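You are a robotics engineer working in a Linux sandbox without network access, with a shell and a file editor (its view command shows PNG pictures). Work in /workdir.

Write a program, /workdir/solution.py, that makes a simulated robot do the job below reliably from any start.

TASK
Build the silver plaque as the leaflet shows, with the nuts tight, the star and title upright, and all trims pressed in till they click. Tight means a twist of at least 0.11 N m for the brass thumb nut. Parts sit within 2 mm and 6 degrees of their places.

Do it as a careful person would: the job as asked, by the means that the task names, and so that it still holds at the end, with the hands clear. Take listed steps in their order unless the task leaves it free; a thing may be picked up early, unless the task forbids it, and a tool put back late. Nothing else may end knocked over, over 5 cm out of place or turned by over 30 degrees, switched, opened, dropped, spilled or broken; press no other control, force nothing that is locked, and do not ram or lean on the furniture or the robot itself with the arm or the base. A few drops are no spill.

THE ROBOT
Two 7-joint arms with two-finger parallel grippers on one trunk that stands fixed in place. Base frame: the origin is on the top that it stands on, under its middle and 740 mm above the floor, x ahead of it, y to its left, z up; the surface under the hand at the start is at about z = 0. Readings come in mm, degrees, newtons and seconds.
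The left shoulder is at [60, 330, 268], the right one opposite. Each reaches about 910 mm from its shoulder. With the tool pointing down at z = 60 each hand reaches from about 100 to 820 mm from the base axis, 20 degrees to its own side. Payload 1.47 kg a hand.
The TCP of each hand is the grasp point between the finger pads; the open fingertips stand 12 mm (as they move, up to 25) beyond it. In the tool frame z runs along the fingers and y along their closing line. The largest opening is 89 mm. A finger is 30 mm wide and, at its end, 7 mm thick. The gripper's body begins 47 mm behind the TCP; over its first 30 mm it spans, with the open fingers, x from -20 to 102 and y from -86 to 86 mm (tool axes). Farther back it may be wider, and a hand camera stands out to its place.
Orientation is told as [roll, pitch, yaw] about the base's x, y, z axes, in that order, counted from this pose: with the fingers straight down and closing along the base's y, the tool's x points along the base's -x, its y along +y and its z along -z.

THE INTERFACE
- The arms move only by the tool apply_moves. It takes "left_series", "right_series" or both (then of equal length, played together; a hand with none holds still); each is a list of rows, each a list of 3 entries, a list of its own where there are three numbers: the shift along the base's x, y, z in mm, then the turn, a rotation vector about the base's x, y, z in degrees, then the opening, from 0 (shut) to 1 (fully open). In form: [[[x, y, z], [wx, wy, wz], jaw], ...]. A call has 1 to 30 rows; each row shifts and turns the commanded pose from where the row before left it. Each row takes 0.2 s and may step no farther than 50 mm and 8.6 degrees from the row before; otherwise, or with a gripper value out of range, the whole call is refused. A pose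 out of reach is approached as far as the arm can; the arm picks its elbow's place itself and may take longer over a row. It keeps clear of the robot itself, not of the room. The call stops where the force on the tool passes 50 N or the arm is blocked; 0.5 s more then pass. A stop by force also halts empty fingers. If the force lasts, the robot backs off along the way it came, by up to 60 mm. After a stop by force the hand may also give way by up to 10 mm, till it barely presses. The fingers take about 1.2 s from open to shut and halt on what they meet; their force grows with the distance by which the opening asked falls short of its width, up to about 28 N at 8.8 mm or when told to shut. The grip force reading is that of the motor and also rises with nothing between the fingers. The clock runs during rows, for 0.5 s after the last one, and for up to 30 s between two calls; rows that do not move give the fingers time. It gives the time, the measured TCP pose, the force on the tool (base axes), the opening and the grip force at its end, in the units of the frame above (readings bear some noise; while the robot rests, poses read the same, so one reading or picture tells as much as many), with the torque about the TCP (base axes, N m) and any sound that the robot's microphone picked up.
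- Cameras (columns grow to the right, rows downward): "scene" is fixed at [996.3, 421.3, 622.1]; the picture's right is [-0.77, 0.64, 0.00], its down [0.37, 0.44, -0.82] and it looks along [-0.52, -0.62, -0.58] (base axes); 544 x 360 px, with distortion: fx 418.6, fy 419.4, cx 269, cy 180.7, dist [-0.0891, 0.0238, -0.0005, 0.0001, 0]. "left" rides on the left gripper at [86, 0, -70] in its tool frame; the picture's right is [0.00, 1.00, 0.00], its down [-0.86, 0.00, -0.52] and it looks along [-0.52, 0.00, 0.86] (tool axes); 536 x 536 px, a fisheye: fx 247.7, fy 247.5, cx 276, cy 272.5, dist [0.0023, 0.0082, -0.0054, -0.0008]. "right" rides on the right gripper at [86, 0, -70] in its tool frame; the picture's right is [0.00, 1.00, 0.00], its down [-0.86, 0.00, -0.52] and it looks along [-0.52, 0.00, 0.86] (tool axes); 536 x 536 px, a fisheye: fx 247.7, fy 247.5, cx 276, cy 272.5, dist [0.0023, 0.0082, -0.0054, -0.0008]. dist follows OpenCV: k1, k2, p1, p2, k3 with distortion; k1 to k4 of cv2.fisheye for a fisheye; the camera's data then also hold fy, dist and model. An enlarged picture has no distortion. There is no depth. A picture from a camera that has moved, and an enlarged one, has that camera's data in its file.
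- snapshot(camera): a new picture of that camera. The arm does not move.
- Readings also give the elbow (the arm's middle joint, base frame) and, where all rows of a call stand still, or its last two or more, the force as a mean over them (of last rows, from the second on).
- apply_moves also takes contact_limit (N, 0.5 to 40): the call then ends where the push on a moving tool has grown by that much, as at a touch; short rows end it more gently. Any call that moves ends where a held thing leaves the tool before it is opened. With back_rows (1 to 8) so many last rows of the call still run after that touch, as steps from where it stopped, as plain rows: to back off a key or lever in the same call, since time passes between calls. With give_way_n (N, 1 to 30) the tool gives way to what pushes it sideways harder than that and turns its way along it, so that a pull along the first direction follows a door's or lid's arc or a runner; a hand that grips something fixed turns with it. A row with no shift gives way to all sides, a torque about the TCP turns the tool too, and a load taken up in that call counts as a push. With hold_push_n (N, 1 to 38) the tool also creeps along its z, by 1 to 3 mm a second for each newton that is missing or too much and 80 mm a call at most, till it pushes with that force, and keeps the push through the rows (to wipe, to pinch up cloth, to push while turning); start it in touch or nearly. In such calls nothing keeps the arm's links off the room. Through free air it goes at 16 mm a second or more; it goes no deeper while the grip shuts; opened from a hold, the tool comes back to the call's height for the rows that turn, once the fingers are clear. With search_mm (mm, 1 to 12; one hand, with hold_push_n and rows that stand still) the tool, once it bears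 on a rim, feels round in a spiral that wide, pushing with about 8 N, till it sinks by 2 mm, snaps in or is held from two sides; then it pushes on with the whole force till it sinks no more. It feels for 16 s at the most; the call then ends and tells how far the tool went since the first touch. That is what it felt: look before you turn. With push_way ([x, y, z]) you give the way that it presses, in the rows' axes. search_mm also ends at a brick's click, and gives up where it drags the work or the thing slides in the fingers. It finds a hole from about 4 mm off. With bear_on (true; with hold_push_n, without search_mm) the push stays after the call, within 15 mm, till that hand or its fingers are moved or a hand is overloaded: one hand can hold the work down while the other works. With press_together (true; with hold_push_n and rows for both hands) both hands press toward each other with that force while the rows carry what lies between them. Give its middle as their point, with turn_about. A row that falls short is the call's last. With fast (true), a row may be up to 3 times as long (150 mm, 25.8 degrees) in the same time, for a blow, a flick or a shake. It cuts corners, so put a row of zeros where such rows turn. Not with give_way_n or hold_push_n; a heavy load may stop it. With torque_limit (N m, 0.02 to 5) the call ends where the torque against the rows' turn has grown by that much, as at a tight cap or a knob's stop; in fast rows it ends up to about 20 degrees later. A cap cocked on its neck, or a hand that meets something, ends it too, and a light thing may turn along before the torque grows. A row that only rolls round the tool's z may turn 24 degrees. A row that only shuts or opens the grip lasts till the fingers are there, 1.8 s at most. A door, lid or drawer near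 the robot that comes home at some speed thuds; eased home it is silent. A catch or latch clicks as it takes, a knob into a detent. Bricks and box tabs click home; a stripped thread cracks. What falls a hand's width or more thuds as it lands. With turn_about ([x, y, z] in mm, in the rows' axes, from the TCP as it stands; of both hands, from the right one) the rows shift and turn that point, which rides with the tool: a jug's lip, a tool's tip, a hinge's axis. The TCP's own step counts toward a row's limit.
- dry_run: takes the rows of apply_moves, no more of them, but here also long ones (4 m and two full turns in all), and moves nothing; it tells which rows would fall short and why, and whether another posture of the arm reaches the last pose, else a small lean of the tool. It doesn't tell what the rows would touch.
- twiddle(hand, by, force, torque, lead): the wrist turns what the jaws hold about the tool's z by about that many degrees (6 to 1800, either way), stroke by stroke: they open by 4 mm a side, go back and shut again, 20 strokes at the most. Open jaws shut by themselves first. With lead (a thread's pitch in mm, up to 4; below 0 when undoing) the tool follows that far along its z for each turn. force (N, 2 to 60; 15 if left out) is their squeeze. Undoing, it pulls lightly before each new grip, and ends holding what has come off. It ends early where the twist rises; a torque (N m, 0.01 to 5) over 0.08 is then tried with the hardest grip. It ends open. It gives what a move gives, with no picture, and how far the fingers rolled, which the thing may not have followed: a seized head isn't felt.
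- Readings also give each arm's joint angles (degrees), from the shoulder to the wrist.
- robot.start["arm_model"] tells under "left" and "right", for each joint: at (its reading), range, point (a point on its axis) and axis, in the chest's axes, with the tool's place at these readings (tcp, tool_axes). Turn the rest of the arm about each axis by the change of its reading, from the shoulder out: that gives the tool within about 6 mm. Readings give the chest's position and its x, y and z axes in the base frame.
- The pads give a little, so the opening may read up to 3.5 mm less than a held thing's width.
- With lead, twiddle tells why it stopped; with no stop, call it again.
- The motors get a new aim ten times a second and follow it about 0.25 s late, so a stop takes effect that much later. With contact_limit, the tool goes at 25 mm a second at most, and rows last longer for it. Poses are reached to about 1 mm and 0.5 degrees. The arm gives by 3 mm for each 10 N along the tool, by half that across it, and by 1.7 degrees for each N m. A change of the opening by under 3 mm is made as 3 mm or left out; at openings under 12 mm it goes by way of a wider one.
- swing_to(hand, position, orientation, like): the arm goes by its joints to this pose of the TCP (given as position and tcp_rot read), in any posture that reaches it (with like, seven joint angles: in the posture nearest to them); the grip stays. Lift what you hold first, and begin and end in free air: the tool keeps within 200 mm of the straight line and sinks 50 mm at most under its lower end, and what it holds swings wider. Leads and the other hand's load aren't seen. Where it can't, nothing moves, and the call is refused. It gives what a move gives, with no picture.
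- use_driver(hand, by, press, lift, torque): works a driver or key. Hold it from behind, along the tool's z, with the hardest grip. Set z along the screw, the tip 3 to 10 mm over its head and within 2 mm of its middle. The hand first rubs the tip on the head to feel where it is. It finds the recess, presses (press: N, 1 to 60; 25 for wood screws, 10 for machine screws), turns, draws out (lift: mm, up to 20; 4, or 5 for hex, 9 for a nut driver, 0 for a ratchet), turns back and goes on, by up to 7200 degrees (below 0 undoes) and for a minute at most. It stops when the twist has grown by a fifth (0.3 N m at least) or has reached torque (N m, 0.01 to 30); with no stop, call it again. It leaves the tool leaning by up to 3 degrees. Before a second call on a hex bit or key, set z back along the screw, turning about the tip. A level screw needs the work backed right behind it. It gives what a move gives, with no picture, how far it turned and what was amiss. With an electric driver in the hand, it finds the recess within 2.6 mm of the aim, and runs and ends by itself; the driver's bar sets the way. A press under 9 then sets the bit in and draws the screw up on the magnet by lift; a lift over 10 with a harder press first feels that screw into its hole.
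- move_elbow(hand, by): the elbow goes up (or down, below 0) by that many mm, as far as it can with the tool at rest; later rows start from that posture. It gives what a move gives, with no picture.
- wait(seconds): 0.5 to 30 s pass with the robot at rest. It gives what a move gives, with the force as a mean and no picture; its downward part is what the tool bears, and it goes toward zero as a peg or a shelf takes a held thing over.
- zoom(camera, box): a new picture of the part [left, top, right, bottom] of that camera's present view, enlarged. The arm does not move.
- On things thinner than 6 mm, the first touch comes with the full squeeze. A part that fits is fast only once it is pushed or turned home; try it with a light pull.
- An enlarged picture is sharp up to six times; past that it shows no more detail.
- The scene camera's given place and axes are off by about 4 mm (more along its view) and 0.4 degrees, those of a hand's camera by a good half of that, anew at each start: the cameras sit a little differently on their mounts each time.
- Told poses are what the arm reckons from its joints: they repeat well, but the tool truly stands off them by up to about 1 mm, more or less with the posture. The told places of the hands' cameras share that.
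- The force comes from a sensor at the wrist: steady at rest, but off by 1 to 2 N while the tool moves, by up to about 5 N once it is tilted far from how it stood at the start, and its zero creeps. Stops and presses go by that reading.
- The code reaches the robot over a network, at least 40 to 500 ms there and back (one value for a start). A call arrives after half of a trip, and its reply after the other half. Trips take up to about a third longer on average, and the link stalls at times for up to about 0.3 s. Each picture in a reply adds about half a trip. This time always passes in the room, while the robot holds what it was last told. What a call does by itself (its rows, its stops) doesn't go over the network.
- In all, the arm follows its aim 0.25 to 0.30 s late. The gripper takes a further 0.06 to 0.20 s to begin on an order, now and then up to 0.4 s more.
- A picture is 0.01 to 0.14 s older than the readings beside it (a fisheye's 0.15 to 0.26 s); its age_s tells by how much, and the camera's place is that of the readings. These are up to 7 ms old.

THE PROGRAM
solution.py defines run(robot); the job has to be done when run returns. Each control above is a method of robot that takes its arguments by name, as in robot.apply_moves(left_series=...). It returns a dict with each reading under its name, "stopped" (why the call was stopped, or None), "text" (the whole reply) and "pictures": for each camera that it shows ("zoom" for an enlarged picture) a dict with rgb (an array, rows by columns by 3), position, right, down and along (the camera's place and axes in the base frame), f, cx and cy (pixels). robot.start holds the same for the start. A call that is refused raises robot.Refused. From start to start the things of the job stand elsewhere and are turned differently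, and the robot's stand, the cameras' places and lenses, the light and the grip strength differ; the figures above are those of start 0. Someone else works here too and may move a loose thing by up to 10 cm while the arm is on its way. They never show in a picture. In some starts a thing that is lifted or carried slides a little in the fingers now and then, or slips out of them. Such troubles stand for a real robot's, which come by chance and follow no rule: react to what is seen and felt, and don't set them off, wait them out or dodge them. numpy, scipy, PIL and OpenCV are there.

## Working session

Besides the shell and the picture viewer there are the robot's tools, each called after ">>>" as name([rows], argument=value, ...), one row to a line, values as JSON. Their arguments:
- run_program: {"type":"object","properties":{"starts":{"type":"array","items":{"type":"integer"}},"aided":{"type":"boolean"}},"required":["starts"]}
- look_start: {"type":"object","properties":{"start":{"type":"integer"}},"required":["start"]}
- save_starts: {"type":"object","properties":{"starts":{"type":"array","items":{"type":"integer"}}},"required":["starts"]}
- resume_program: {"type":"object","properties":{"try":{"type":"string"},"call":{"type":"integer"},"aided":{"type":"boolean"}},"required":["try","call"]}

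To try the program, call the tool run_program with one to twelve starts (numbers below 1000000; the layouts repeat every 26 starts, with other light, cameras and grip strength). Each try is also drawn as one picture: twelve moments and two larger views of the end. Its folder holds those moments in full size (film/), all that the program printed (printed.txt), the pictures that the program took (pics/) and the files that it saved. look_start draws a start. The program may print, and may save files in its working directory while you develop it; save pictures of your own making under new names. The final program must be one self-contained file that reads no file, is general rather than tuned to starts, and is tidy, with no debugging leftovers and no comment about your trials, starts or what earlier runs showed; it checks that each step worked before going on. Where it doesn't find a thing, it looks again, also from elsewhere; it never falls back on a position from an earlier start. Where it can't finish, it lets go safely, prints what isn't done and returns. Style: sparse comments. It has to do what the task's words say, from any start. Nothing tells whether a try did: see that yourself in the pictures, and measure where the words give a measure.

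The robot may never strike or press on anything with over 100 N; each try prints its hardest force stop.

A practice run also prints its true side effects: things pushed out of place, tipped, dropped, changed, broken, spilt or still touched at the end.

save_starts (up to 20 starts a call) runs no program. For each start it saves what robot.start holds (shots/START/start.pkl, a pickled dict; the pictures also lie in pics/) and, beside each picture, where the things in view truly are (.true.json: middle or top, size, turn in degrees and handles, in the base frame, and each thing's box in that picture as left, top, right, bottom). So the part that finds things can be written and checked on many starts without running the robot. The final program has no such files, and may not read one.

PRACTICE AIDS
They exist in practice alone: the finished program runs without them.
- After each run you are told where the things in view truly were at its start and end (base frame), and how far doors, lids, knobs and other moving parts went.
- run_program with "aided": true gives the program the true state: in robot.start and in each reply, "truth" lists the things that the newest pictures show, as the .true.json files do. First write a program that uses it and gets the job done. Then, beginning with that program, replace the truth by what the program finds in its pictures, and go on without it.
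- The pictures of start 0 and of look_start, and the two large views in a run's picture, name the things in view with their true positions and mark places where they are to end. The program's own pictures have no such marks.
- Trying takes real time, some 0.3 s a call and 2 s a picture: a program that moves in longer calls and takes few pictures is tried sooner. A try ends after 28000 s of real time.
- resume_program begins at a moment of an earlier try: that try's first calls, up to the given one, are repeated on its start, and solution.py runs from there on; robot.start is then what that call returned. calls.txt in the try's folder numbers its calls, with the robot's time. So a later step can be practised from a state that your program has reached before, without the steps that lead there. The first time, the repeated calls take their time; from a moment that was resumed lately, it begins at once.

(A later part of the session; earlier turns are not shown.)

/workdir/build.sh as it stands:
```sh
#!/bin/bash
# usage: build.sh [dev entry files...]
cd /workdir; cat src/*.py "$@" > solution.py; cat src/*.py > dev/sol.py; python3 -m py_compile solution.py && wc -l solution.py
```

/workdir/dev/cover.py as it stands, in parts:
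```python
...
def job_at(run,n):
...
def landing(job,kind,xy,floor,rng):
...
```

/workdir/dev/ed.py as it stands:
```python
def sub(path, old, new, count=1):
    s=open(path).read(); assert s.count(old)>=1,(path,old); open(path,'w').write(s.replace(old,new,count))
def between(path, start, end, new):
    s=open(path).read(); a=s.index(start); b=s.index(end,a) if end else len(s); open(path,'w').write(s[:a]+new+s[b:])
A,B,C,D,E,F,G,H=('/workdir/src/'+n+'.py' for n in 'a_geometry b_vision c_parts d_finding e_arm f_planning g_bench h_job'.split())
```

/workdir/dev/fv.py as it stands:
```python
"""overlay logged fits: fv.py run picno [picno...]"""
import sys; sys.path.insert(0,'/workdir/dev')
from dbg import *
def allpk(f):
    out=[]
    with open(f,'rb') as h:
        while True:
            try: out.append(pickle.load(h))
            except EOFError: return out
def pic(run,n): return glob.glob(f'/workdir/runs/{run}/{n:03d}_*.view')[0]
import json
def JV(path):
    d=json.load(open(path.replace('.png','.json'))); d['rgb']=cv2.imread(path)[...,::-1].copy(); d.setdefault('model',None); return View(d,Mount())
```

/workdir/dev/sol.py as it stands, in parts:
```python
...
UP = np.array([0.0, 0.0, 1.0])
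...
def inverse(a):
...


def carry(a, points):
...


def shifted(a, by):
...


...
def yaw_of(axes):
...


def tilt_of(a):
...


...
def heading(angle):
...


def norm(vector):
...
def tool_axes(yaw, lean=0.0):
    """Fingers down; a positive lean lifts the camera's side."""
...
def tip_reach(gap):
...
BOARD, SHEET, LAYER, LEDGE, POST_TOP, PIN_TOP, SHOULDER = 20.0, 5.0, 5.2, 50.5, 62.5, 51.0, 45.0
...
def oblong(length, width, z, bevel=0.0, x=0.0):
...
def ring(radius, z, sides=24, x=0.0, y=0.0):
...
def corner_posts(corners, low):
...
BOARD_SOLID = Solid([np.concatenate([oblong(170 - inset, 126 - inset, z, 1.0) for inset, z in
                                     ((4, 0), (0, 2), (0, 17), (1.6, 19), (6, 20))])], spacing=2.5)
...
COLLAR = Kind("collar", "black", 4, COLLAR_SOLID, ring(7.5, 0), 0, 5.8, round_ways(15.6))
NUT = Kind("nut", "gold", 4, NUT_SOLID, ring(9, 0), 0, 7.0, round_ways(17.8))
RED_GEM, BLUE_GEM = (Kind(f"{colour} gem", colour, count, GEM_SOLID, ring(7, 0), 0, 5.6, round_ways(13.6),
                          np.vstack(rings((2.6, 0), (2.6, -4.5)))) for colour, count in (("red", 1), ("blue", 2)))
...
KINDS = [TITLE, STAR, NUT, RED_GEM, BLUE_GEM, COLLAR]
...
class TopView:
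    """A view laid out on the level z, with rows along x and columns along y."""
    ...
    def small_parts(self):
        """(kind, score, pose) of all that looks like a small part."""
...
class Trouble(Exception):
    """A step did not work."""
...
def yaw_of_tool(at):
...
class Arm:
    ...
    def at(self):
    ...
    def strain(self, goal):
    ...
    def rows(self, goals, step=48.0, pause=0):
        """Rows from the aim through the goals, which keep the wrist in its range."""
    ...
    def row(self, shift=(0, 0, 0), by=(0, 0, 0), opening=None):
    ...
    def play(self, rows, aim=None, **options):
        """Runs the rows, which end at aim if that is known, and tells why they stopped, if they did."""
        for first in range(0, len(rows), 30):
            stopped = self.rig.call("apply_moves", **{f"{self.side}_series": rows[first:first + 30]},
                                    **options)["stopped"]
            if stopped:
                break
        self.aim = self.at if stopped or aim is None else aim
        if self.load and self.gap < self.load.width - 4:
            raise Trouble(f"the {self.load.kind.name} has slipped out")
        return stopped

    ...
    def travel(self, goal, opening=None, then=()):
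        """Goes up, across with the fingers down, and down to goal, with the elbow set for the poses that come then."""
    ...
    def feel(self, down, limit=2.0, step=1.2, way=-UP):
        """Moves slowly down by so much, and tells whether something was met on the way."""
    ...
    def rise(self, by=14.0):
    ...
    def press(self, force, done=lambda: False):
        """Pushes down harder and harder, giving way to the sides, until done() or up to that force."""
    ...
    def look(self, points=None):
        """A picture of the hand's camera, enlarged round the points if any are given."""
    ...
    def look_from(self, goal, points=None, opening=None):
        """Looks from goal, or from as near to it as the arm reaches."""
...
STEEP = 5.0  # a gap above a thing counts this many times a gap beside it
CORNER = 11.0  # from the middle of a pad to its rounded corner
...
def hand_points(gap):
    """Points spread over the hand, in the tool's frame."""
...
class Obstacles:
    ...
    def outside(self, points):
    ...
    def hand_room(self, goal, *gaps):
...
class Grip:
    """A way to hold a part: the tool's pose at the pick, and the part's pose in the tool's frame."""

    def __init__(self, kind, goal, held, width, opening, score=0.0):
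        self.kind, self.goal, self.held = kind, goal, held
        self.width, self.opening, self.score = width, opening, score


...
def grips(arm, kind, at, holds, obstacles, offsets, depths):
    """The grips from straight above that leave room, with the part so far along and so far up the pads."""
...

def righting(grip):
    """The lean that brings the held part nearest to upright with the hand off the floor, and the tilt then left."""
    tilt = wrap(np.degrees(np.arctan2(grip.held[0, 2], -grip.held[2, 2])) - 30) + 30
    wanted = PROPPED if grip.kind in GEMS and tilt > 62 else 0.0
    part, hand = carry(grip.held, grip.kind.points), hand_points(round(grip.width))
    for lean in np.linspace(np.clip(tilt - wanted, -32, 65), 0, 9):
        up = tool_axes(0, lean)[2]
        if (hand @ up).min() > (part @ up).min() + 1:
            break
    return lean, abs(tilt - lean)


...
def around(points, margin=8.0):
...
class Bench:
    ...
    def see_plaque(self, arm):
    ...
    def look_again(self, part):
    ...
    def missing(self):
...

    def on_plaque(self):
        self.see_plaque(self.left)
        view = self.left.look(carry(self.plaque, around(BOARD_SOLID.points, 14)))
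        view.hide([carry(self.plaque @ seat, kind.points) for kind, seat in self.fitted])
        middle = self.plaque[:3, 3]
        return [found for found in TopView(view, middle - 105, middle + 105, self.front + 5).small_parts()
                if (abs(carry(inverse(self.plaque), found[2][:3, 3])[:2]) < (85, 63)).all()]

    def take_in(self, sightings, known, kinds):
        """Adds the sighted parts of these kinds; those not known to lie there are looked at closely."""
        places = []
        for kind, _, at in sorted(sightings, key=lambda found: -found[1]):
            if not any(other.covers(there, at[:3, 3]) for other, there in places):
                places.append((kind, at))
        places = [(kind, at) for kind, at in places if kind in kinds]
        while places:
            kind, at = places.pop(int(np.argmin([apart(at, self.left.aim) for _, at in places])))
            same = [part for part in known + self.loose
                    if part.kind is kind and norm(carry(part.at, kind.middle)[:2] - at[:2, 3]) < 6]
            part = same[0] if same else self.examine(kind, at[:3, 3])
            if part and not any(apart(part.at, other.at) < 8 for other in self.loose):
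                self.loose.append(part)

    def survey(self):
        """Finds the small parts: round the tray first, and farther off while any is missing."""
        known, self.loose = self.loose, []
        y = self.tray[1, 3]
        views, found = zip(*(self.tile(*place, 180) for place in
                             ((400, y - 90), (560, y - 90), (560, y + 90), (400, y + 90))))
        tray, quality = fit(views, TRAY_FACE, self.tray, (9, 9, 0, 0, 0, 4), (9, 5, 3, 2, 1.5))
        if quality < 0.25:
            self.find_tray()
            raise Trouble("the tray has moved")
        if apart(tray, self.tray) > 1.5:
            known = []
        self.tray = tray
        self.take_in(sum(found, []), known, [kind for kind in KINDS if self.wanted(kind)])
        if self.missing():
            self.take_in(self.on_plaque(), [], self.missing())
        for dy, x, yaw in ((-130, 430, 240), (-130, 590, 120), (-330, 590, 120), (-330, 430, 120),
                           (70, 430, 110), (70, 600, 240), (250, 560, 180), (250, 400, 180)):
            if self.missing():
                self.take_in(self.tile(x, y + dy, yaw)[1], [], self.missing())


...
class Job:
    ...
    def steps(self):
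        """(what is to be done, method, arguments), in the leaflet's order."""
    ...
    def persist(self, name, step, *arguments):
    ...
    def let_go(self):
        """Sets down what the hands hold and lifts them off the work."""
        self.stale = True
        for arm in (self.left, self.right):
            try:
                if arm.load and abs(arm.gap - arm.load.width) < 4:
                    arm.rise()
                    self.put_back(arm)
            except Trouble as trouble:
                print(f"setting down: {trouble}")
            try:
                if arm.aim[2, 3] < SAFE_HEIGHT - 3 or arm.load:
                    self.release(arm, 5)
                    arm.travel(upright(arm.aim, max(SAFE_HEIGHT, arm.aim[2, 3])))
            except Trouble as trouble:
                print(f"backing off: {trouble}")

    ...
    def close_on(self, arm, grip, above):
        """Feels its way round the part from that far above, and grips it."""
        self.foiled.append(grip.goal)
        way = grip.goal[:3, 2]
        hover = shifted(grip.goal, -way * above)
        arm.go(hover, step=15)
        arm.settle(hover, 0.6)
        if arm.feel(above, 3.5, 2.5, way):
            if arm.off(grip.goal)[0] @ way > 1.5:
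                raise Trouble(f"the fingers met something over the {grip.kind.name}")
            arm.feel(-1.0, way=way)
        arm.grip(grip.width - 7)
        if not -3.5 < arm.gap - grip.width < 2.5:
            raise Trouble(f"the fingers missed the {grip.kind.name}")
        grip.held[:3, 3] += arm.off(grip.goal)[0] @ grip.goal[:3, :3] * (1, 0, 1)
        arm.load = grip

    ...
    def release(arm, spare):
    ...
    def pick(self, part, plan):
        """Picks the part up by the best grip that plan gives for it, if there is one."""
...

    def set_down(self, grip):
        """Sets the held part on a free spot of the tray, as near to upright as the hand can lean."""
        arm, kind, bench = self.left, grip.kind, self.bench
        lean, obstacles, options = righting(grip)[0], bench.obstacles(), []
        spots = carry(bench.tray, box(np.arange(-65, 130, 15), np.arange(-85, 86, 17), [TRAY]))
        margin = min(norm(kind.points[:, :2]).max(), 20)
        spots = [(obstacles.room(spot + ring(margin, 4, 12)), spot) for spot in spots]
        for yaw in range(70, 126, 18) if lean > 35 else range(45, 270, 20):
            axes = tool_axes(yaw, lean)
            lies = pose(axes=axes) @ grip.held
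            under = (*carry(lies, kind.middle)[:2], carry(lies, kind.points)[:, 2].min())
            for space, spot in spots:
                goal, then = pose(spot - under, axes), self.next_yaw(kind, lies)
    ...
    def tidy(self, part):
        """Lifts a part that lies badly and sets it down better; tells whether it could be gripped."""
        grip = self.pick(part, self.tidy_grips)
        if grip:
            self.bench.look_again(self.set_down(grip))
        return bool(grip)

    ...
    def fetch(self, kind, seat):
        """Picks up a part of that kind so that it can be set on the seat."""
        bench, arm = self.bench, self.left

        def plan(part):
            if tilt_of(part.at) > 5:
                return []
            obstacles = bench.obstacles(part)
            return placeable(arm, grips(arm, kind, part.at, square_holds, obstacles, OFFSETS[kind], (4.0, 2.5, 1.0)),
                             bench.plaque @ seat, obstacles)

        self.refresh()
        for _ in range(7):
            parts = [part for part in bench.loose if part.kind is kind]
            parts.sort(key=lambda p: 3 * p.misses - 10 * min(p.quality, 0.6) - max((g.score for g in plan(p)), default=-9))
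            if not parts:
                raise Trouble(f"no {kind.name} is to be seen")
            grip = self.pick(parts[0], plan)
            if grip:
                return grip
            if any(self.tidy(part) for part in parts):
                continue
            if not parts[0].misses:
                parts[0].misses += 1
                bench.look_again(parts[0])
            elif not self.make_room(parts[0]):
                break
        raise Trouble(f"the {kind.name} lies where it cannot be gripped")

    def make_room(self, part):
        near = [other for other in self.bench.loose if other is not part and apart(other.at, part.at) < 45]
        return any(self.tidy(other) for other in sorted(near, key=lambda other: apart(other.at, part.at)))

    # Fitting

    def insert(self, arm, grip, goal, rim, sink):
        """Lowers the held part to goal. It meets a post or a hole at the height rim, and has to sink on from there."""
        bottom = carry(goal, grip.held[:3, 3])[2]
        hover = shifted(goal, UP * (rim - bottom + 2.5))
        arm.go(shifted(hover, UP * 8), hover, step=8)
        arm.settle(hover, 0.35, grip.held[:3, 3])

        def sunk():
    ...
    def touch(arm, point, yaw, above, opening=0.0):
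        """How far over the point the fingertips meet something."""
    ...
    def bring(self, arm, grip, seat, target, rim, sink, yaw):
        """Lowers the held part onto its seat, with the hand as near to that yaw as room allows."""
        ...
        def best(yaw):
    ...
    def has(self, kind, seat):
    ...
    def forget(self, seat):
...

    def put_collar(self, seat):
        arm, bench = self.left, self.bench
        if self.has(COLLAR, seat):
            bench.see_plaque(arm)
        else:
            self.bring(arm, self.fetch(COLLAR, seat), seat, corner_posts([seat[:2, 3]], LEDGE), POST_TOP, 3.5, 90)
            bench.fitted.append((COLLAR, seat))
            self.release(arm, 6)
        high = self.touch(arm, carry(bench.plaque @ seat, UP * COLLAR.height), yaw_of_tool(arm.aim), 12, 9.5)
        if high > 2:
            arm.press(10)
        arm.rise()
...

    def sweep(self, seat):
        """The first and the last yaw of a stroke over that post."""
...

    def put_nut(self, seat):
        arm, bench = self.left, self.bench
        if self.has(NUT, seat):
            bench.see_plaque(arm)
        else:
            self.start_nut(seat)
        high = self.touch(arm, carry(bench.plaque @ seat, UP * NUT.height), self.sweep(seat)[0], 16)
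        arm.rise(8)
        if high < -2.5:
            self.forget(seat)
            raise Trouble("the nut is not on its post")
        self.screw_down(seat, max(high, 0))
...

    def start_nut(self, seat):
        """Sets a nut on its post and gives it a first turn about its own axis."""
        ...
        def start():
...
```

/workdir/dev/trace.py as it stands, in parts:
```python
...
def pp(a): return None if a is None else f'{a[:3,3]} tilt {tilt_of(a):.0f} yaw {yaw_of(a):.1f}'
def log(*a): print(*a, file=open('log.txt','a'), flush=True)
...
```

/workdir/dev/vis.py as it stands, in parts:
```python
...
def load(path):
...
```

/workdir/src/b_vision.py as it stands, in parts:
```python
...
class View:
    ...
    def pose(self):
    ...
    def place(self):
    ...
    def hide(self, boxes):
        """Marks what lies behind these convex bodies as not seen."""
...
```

```bash
cd /workdir && python3 - <<'E'
import sys; sys.path.insert(0,'dev')
from ed import *
sub(F,'''        self.width, self.opening, self.score = width, opening, score
''','''        self.width, self.least, self.opening, self.score = width, width, opening, score
''')
sub(F,'''    """A way to hold a part: the tool's pose at the pick, and the part's pose in the tool's frame."""
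''','''    """A way to hold a part: the tool's pose at the pick, and the part's pose in the tool's frame.

    least is the width that is left if the part turns between the pads.
    """
''')
sub(F,'''def righting(grip):''','''def rough_grips(arm, kind, at, obstacles):
    """Grips that only serve to get a part out of a tight place."""
    for grip in grips(arm, kind, at, any_holds, obstacles, (-CORNER, 0, CORNER), (2.5, 1.0, -0.3)):
        grip.least, grip.score = np.ptp(kind.points, axis=0).min(), grip.score - grip.width / 3
        yield grip


def drags(arm, kind, at, obstacles):
    """(pose of the shut fingers on the part's top, shift) for short moves after which the part can be gripped."""
    points = carry(at, kind.points)
    top = np.r_[carry(at, kind.middle)[:2], points[:, 2].max() + tip_reach(0)]
    goals = [pose(top + offset * axes[:, 0], axes) for axes in map(tool_axes, range(0, 360, 30)) for offset in (0, -8, 8)]
    for length, way in itertools.product((7, 14, 24), range(0, 360, 30)):
        shift = length * heading(way)
        if all(obstacles.room(points + k * shift + UP) > -1 for k in (0.5, 1)):
            room, goal = max(((min(obstacles.hand_room(shifted(goal, k * shift - UP), 0) for k in (0, 1.3)), goal)
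                              for goal in goals if arm.strain(goal) < 110), key=lambda option: option[0])
            if room > 0.7 and any(rough_grips(arm, kind, shifted(at, shift), obstacles)):
                yield goal, 1.3 * shift


def righting(grip):''')
sub(E,"if self.load and self.gap < self.load.width - 4:","if self.load and self.gap < self.load.least - 4:")
sub(H,"if arm.load and abs(arm.gap - arm.load.width) < 4:","if arm.load and arm.gap >= arm.load.least - 4:")
sub(H,'''        arm.grip(grip.width - 7)
        if not -3.5 < arm.gap - grip.width < 2.5:''','''        arm.grip(grip.least - 7)
        if not grip.least - 3.5 < arm.gap < grip.width + 2.5:''')
sub(H,'''    def set_down(self, grip):
        """Sets the held part on a free spot of the tray, as near to upright as the hand can lean."""
        arm, kind, bench = self.left, grip.kind, self.bench
        lean, obstacles, options = righting(grip)[0], bench.obstacles(), []
''','''    def set_down(self, grip, lean):
        """Sets the held part on a free spot of the tray, with the hand leaning by so much."""
        arm, kind, bench = self.left, grip.kind, self.bench
        obstacles, options = bench.obstacles(), []
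''')
sub(H,"self.bench.look_again(self.set_down(grip))","self.bench.look_again(self.set_down(grip, righting(grip)[0]))")
sub(H,'''            elif not self.make_room(parts[0]):
                break
''','''            elif not (self.make_room(parts[0]) or self.free(parts[0])):
                break
''')
sub(H,'''    # Fitting
''','''    def free(self, part):
        """Gets a part out of a tight place, by any grip or by drawing it along under the fingertips."""
        arm, kind, bench = self.left, part.kind, self.bench
        grip = self.pick(part, lambda part: rough_grips(arm, kind, part.at, bench.obstacles(part)))
        if grip:
            bench.look_again(self.set_down(grip, 0))
            return True
        for goal, shift in drags(arm, kind, part.at, bench.obstacles(part)):
            arm.travel(shifted(goal, UP * 15), 0)
            arm.feel(19, 2.5, 1.8)
            arm.play([arm.row(-1.2 * UP)] + [arm.row(shift / 6)] * 6, contact_limit=12)
            arm.rise()
            bench.look_again(part)
            return True
        return False

    # Fitting
''')
between(H,"    def put_collar(self, seat):","    def sweep(self","""    def height_on(self, kind, seat):
        \"\"\"How far over its seat the collar or nut on that post stands, by touch.\"\"\"
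        arm, top = self.left, carry(self.bench.plaque @ seat, UP * kind.height)
        if kind is NUT:
            return self.touch(arm, top, self.sweep(seat)[0], 16)
        return self.touch(arm, top, yaw_of_tool(arm.aim), 12, 9.5)

    def is_on(self, kind, seat):
        \"\"\"Whether that post has its collar or nut; after trouble, one may have come off it or fallen onto it.\"\"\"
        if self.stale:
            self.bench.see_plaque(self.left)
            self.forget(seat)
            if self.height_on(kind, seat) > -2.5:
                self.bench.fitted.append((kind, seat))
            self.left.rise()
        return self.has(kind, seat)

    def put_collar(self, seat):
        arm, bench = self.left, self.bench
        if not self.is_on(COLLAR, seat):
            self.bring(arm, self.fetch(COLLAR, seat), seat, corner_posts([seat[:2, 3]], LEDGE), POST_TOP, 3.5, 90)
            bench.fitted.append((COLLAR, seat))
            self.release(arm, 6)
        high = self.height_on(COLLAR, seat)
        if high > 2:
            arm.press(10)
        arm.rise()
        if abs(high) > 2.5:
            raise Trouble(f"the collar is {high:.1f} mm off its height")

""")
sub(H,'''        if self.has(NUT, seat):
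            bench.see_plaque(arm)
        else:
            self.start_nut(seat)
        high = self.touch(arm, carry(bench.plaque @ seat, UP * NUT.height), self.sweep(seat)[0], 16)
        arm.rise(8)
        if high < -2.5:
            self.forget(seat)
            raise''','''        if not self.is_on(NUT, seat):
            self.start_nut(seat)
        high = self.height_on(NUT, seat)
        arm.rise(8)
        if high < -2.5:
            raise''')
between(G,"    def on_plaque(self):","    def take_in","""    def on_plaque(self, yaw):
        \"\"\"The small parts that show on the plaque from that side.\"\"\"
        middle = self.plaque[:3, 3]
        view = self.left.look_from(pose((*middle[:2], 200), tool_axes(yaw)), carry(self.plaque, around(BOARD_SOLID.points)))
        view.hide([carry(self.plaque @ seat, kind.points) for kind, seat in self.fitted])
        return [found for found in TopView(view, middle - 105, middle + 105, self.front + 5).small_parts()
                if (abs(carry(inverse(self.plaque), found[2][:3, 3])[:2]) < (95, 73)).all()]

""")
sub(G,'''        if self.missing():
            self.take_in(self.on_plaque(), [], self.missing())
''','''        if self.missing():
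            self.see_plaque(self.left)
        for yaw in (90, 170, 250):
            if self.missing():
                self.take_in(self.on_plaque(yaw), [], self.missing())
''')
E
./build.sh; sed -n 20,100p src/b_vision.py | grep -n "def \|class " ; grep -n "DROP star" -A3 runs/033_start3/log.txt | cut -c1-150; awk '/DROP star/{f=1} f&&/pic .*on_plaque/{print $2; exit}' runs/033_start3/log.txt;  grep -n "DROP blue" runs/033_start2[24]/log.txt | cut -c1-150
```

```text
2068 solution.py
4:    def pose(self):
8:    def place(self):
11:    def within(self, frame):
17:    def riding(self):
20:    def project(self, points, camera=None):
23:    def scale(self, points):
29:    def sample(self, pixels, image=None):
35:    def blurred(self, radius):
41:    def hide(self, boxes):
52:    def shows(self, pixels, margin=2):
60:def through_lens(lens, seen):
74:def zoom_box(lens, seen):
1253:   DROP star at [432.1 -28.6 112.1] in plaque [ 17.5   -1.17 112.1 ]
1254-!!!! TROUBLE dropped on purpose ['put_trim', 'bring2', 'bring', 'travel', 'go', 'play2']
1255-#958 1748s l play2<go<travel 9 [400.1, 95.4, 229.1] [0.3, 0.2, -179.7] F [0.3, 0.1, 0.4] Tz -0.01 gap 36.0 0.1 q [62, -12, -26, 128, -6, 62, 40] 
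1256-   pic 257_look_from
262_on_plaque
runs/033_start22/log.txt:1197:   DROP blue gem at [437.1 -44.4 114.7] in plaque [-11.72   8.34 114.7 ]
runs/033_start22/log.txt:1288:   DROP blue gem at [426.7  52.  133.8] in plaque [ 10.3  -86.27 133.8 ]
runs/033_start24/log.txt:1225:   DROP blue gem at [414.3 -60.7 119.7] in plaque [-19.98  -6.67 119.7 ]
```

```bash
cd /workdir && python3 mont.py 4 480 runs/033_start3/262_on_plaque.png $(for s in 22 24; do p=$(awk '/DROP blue/{f=1} f&&/pic .*on_plaque/{print $2; exit}' runs/033_start$s/log.txt); echo runs/033_start$s/$p.png; done) runs/033_start1/$(awk '/step 12/{f=1} f&&/pic .*on_plaque/{p=$2} /step 13/{print p; exit}' runs/033_start1/log.txt).png; awk '/step 12/{f=1} /step 13/{exit} f&&/LOCATE|DROP|TROUBLE/' runs/033_start1/log.txt | cut -c1-125 | head -12
```

```text
   LOCATE collar [516.63 231.37   6.44] tilt 0 yaw 0.0 q 0.78 from [521.1  236.03  15.64]
   LOCATE collar [521.07 236.27   6.25] tilt 0 yaw 0.0 q 0.80 from [520.84 235.86  10.1 ]
   LOCATE collar [521.76 236.8    6.3 ] tilt 0 yaw 0.0 q 0.80 from [521.22 236.21   9.7 ]
   LOCATE collar [521.54 236.46   6.35] tilt 0 yaw 0.0 q 0.80 from [521.28 236.01   9.5 ]
   LOCATE collar [521.31 236.05   6.43] tilt 0 yaw 0.0 q 0.78 from [521.06 235.41  10.  ]
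   LOCATE collar [522.14 236.88   6.66] tilt 0 yaw 0.0 q 0.79 from [521.93 236.42  10.  ]
   LOCATE collar [521.26 236.2    6.56] tilt 0 yaw 0.0 q 0.82 from [521.17 235.75   9.8 ]
!!!! TROUBLE the collar lies where it cannot be gripped ['put_collar', 'fetch']
   LOCATE collar [352.16 -10.04  45.98] tilt 89 yaw -90.4 q 0.40 from [354.96 -15.34  50.8 ]
   LOCATE collar [354.38 -16.06  48.94] tilt 67 yaw -174.4 q 0.38 from [354.96 -15.34  50.8 ]
   LOCATE collar [360.48 -89.31  48.  ] tilt 77 yaw -171.2 q 0.45 from [359.76 -88.54  50.8 ]
   LOCATE collar [360.73 -90.64  49.77] tilt 69 yaw -171.9 q 0.40 from [359.76 -88.54  50.8 ][ WARN:0@0.031] global loadsave.cpp:275 findDecoder imread_('runs/033_start1/.png'): can't open/read file: check file path/integrity
```

View /workdir/v/a.png

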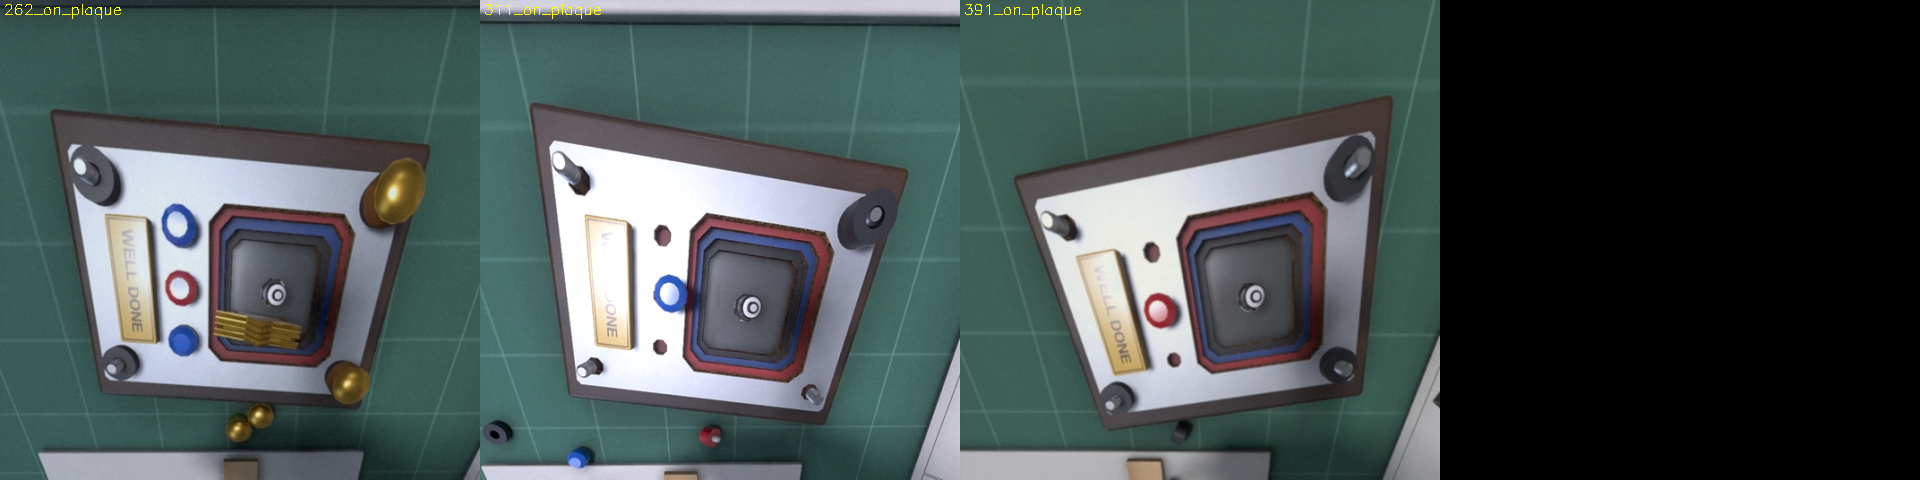

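```bash
cd /workdir && cat > dev/drop2.py <<'E'


# ---- dev only: lets small parts go on the way ----
def run(robot):
    job=Job(robot); L=job.left
    rng=np.random.default_rng(7+int(abs(robot.start['pictures']['scene']['position'][0])*10)); left=[None]; done={}
    play=L.play
    def play2(rows,aim=None,**o):
        if left[0] is not None and L.load and not o and L.aim[2,3]>60 or left[0] is not None and L.load and not o and len(rows)>4:
            moving=[k for k,r in enumerate(rows) if norm(np.array(r[0]))>3 or norm(np.array(r[1]))>3]
            if len(moving)>left[0]:
                k=moving[left[0]]+1; left[0]=None; g=L.load; L.load=None; L.opening=g.width+5
                play(rows[:k]+[[r[0],r[1],L.opening/89] for r in rows[k:k+2]]+[L.row()]*3)
                log('   DROP',g.kind.name,'at',L.at[:3,3],'in plaque',carry(inverse(job.bench.plaque),L.at[:3,3])); raise Trouble('dropped on purpose')
            left[0]-=len(moving)
        return play(rows,aim,**o)
    L.play=play2
    bring=job.bring
    def bring2(arm,grip,seat,*a):
        key=tuple(seat[:3,3].round())
        if arm is L and grip.kind in KINDS and done.get(key,0)<(2 if grip.kind.period else 1):
            done[key]=done.get(key,0)+1; left[0]=int(rng.integers(1,12)) if rng.random()<0.8 else None
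        try: return bring(arm,grip,seat,*a)
        finally: left[0]=None
    job.bring=bring2
    failed=set()
    try:
        for s in job.steps():
            if s[0] in failed or (s[0]=='nut' and 'collar' in failed): _S[0]+=1; continue
            if not job.persist(*s):
                print('FAILED',s[0]); failed.add(s[0])
                if s[0] not in [k.name for k in KINDS]: break
        job.bench.see_plaque(L); L.look(carry(job.bench.plaque,around(oblong(134,90,46))))
    except Exception: log(_tb.format_exc()); raise
    finally: log(f'==== end after call {_C[0]} real {_time.time()-_T0:.0f}')
E
cat >> dev/trace.py <<'E'
_free=Job.free
def _free2(self,part):
    t=_time.process_time(); log('   FREE',part.kind.name,pp(part.at),'in plaque',carry(inverse(self.bench.plaque),part.at[:3,3])); r=_free(self,part); log('   FREED',r,'cpu %.0f'%(_time.process_time()-t)); return r
Job.free=_free2
E
cat > /tmp/t.py <<'E'
import sys; sys.path.insert(0,'/workdir/dev')
from cover import *
rng=np.random.default_rng(1)
job=job_at('033_start8',21); ob=job.bench.obstacles(); n=0
while n<8:
    kind=[COLLAR,NUT,BLUE_GEM][n%3]; at=landing(job,kind,(19+rng.uniform(-16,16),rng.uniform(-16,16)),24,rng)
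    if ob.room(carry(at,kind.points)+UP*0.1)<0: continue
    n+=1; t=time.time(); g=any(rough_grips(job.left,kind,at,ob)); d=None if g else next(drags(job.left,kind,at,ob),None)
    print(kind.name,carry(inverse(job.bench.plaque),carry(at,kind.middle)),round(tilt_of(at)),g,d and d[1],round(time.time()-t))
E
timeout 550 python3 /tmp/t.py
```

```text
collar [22.95  8.85 31.83] 90 False None 4
nut [ 8.71 -3.32 32.82] 90 False None 3
blue gem [30.75  4.23 30.76] 135 False None 4
collar [ 6.51 -9.5  28.  ] 0 False None 5
nut [32.37  6.07 32.82] 90 False None 3
blue gem [ 6.98  7.47 30.76] 135 False None 4
collar [10.42 10.92 28.  ] 0 False None 5
nut [ 7.61  6.96 32.82] 90 False None 3
```

```bash
cd /workdir && cat > /tmp/t.py <<'E'
import sys; sys.path.insert(0,'/workdir/dev')
from cover import *
job=job_at('033_start8',21); ob=job.bench.obstacles(); P=job.bench.plaque
print([(k.name,s[:2,3]) for k,s in job.bench.fitted],[(p.kind.name,carry(inverse(P),p.at[:3,3]).round()) for p in job.bench.loose])
for xy,yaw in (((19,13),90),((19,13),270),((32,0),0),((6,0),180),((6,0),0)):
  for depth in (2.5,1,-.3):
    axes=tool_axes(yaw_of(P)+yaw); best=[]
    for off in (-11,11,0):
        goal=pose(carry(P,(*xy,30.9))-axes@(off,0,tip_reach(13.6)-depth),axes); pts=carry(goal,hand_points(19))
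        m=np.maximum(ob.outside(pts),STEEP*(pts[:,2:]-ob.tops)); i,j=np.unravel_index(m.argmin(),m.shape)
        best.append((round(m.min(),1),off,hand_points(19)[i].round().tolist(),round(ob.tops[j],1)))
    print(xy,yaw,depth,max(best))
E
python3 /tmp/t.py
```

```text
[('collar', array([57., 35.])), ('collar', array([ 57., -35.])), ('collar', array([-57., -35.])), ('collar', array([-57.,  35.])), ('nut', array([57., 35.])), ('nut', array([ 57., -35.])), ('nut', array([-57., -35.])), ('nut', array([-57.,  35.])), ('title', array([-45.,   0.])), ('blue gem', array([-24.,  22.]))] [('star', array([ -72., -236.,    6.])), ('red gem', array([-24., -76.,   7.])), ('blue gem', array([ 34., -15.,  32.]))]
(19, 13) 90 2.5 (np.float64(-3.3), 0, [-14.0, -10.0, 24.0], np.float64(30.2))
(19, 13) 90 1 (np.float64(-3.0), 0, [-15.0, -16.0, 21.0], np.float64(35.4))
(19, 13) 90 -0.3 (np.float64(-1.8), 0, [-14.0, -10.0, 24.0], np.float64(35.4))
(19, 13) 270 2.5 (np.float64(-3.3), 0, [14.0, -10.0, 24.0], np.float64(30.2))
(19, 13) 270 1 (np.float64(-3.0), 0, [15.0, 16.0, 21.0], np.float64(35.4))
(19, 13) 270 -0.3 (np.float64(-1.8), 0, [14.0, 10.0, 24.0], np.float64(35.4))
(32, 0) 0 2.5 (np.float64(-6.3), 0, [2.0, -16.0, 16.0], np.float64(38.9))
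(32, 0) 0 1 (np.float64(-6.3), 0, [2.0, -16.0, 21.0], np.float64(38.9))
(32, 0) 0 -0.3 (np.float64(-6.3), 0, [2.0, -16.0, 21.0], np.float64(38.9))
(6, 0) 180 2.5 (np.float64(-3.3), 0, [-14.0, -10.0, 24.0], np.float64(30.2))
(6, 0) 180 1 (np.float64(-3.0), 0, [-15.0, -10.0, 21.0], np.float64(35.4))
(6, 0) 180 -0.3 (np.float64(-1.8), 0, [-14.0, -10.0, 24.0], np.float64(35.4))
(6, 0) 0 2.5 (np.float64(-3.3), 0, [14.0, -10.0, 24.0], np.float64(30.2))
(6, 0) 0 1 (np.float64(-3.0), 0, [15.0, 10.0, 21.0], np.float64(35.4))
(6, 0) 0 -0.3 (np.float64(-1.8), 0, [14.0, -13.0, 24.0], np.float64(35.4))
```

```bash
cd /workdir && sed -i 's/    print(xy,yaw,depth,max(best))/    print(xy,yaw,depth,str(best[:2]).replace("np.float64",""))/; s/for xy,yaw in .*/for xy,yaw in (((19,13),90),((6,0),0)):/; /^print/d' /tmp/t.py && python3 /tmp/t.py
```

```text
(19, 13) 90 2.5 [((-4.4), -11, [15.0, -13.0, 16.0], (38.9)), ((-9.7), 11, [-11.0, -13.0, 21.0], (35.4))]
(19, 13) 90 1 [((-4.4), -11, [15.0, -13.0, 21.0], (38.9)), ((-9.7), 11, [-11.0, -13.0, 25.0], (35.4))]
(19, 13) 90 -0.3 [((-4.4), -11, [15.0, -13.0, 21.0], (38.9)), ((-9.7), 11, [-11.0, -13.0, 25.0], (35.4))]
(6, 0) 0 2.5 [((-13.0), -11, [15.0, -10.0, 21.0], (35.4)), ((-6.3), 11, [-14.0, -16.0, 24.0], (38.9))]
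(6, 0) 0 1 [((-12.8), -11, [14.0, -16.0, 24.0], (35.4)), ((-6.3), 11, [-14.0, -16.0, 24.0], (38.9))]
(6, 0) 0 -0.3 [((-12.8), -11, [14.0, -16.0, 24.0], (35.4)), ((-6.3), 11, [-14.0, -16.0, 24.0], (38.9))]
```

```bash
cd /workdir && cat > /tmp/t.py <<'E'
import sys; sys.path.insert(0,'/workdir/dev')
from cover import *
rng=np.random.default_rng(1)
job=job_at('033_start8',21); job.bench.loose=job.bench.loose[:1]; ob=job.bench.obstacles(); n=0
while n<15:
    kind=[COLLAR,NUT,BLUE_GEM][n%3]; at=landing(job,kind,(19+rng.uniform(-16,16),rng.uniform(-16,16)),24,rng)
    if ob.room(carry(at,kind.points)+UP*0.1)<0: continue
    n+=1; t=time.time(); g=any(rough_grips(job.left,kind,at,ob)); d=None if g else next(drags(job.left,kind,at,ob),None)
    print(kind.name,carry(inverse(job.bench.plaque),carry(at,kind.middle)),round(tilt_of(at)),g,d and d[1],round(time.time()-t))
E
timeout 550 python3 /tmp/t.py
```

```text
collar [22.95  8.85 31.83] 90 True None 1
nut [21.97 -7.68 32.82] 90 True None 1
blue gem [28.68 -9.88 30.76] 135 True None 1
collar [30.37 11.56 31.83] 90 False None 4
nut [ 8.71 -3.32 32.82] 90 True None 0
blue gem [ 16.48 -12.61  32.8 ] 46 True None 1
collar [ 6.51 -9.5  28.  ] 0 False None 5
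nut [32.37  6.07 32.82] 90 False None 3
blue gem [ 6.98  7.47 30.76] 135 True None 2
collar [10.42 10.92 28.  ] 0 False None 5
nut [ 7.61  6.96 32.82] 90 True None 1
blue gem [ 33.04 -15.28  32.8 ] 46 False None 7
collar [ 5.99  3.18 28.  ] 0 True None 2
nut [20.61  1.84 32.82] 90 True None 0
blue gem [ 4.67 -9.24 30.84] 90 True None 0
```

```bash
cd /workdir && python3 - <<'E'
import sys; sys.path.insert(0,'dev')
from ed import *
between(F,'def drags(arm','def righting','''def drags(arm, kind, at, obstacles):
    """(pose of the shut fingers on the part's top, shift) for short moves of the part, toward more room first."""
    points, middle = carry(at, kind.points), carry(at, kind.middle)
    top = np.r_[middle[:2], points[:, 2].max() + tip_reach(0) - 0.5]
    goals = [pose(top + axes @ (x, y, 0), axes) for axes in map(tool_axes, range(0, 360, 15))
             for x in (0, -8, 8) for y in (0, -3, 3)]
    goals = [goal for goal in goals if arm.strain(goal) < 110 and obstacles.hand_room(goal, 0) > 0.7]
    shifts = [length * heading(way) for length in (7, 14) for way in range(0, 360, 20)]
    for shift in sorted(shifts, key=lambda shift: -obstacles.room(middle + shift + ring(20, 0))):
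        if obstacles.room(points + 0.6 * shift + UP) > -1:
            yield from ((goal, shift) for goal in goals if obstacles.hand_room(shifted(goal, shift), 0) > 0.7)


''')
E
./build.sh; timeout 550 python3 /tmp/t.py | grep False
```

```text
2067 solution.py
collar [30.37 11.56 31.83] 90 False [ 2.43 13.79  0.  ] 4
collar [ 6.51 -9.5  28.  ] 0 False None 5
nut [32.37  6.07 32.82] 90 False [ 3.5  -6.06  0.  ] 3
collar [10.42 10.92 28.  ] 0 False None 5
blue gem [ 33.04 -15.28  32.8 ] 46 False [ 1.22 -6.89  0.  ] 4
```

```bash
cd /workdir && ./build.sh dev/trace.py dev/drop2.py && cp -r src /tmp/src_v34 && timeout 500 python3 dev/mock.py 9 2>&1 | tail -3
```

```text
2187 solution.py
layout 9 robot s 936 calls 453 cpu 78 swings 13 {('r', 'park'): (9, [60, -22, -84])}
```

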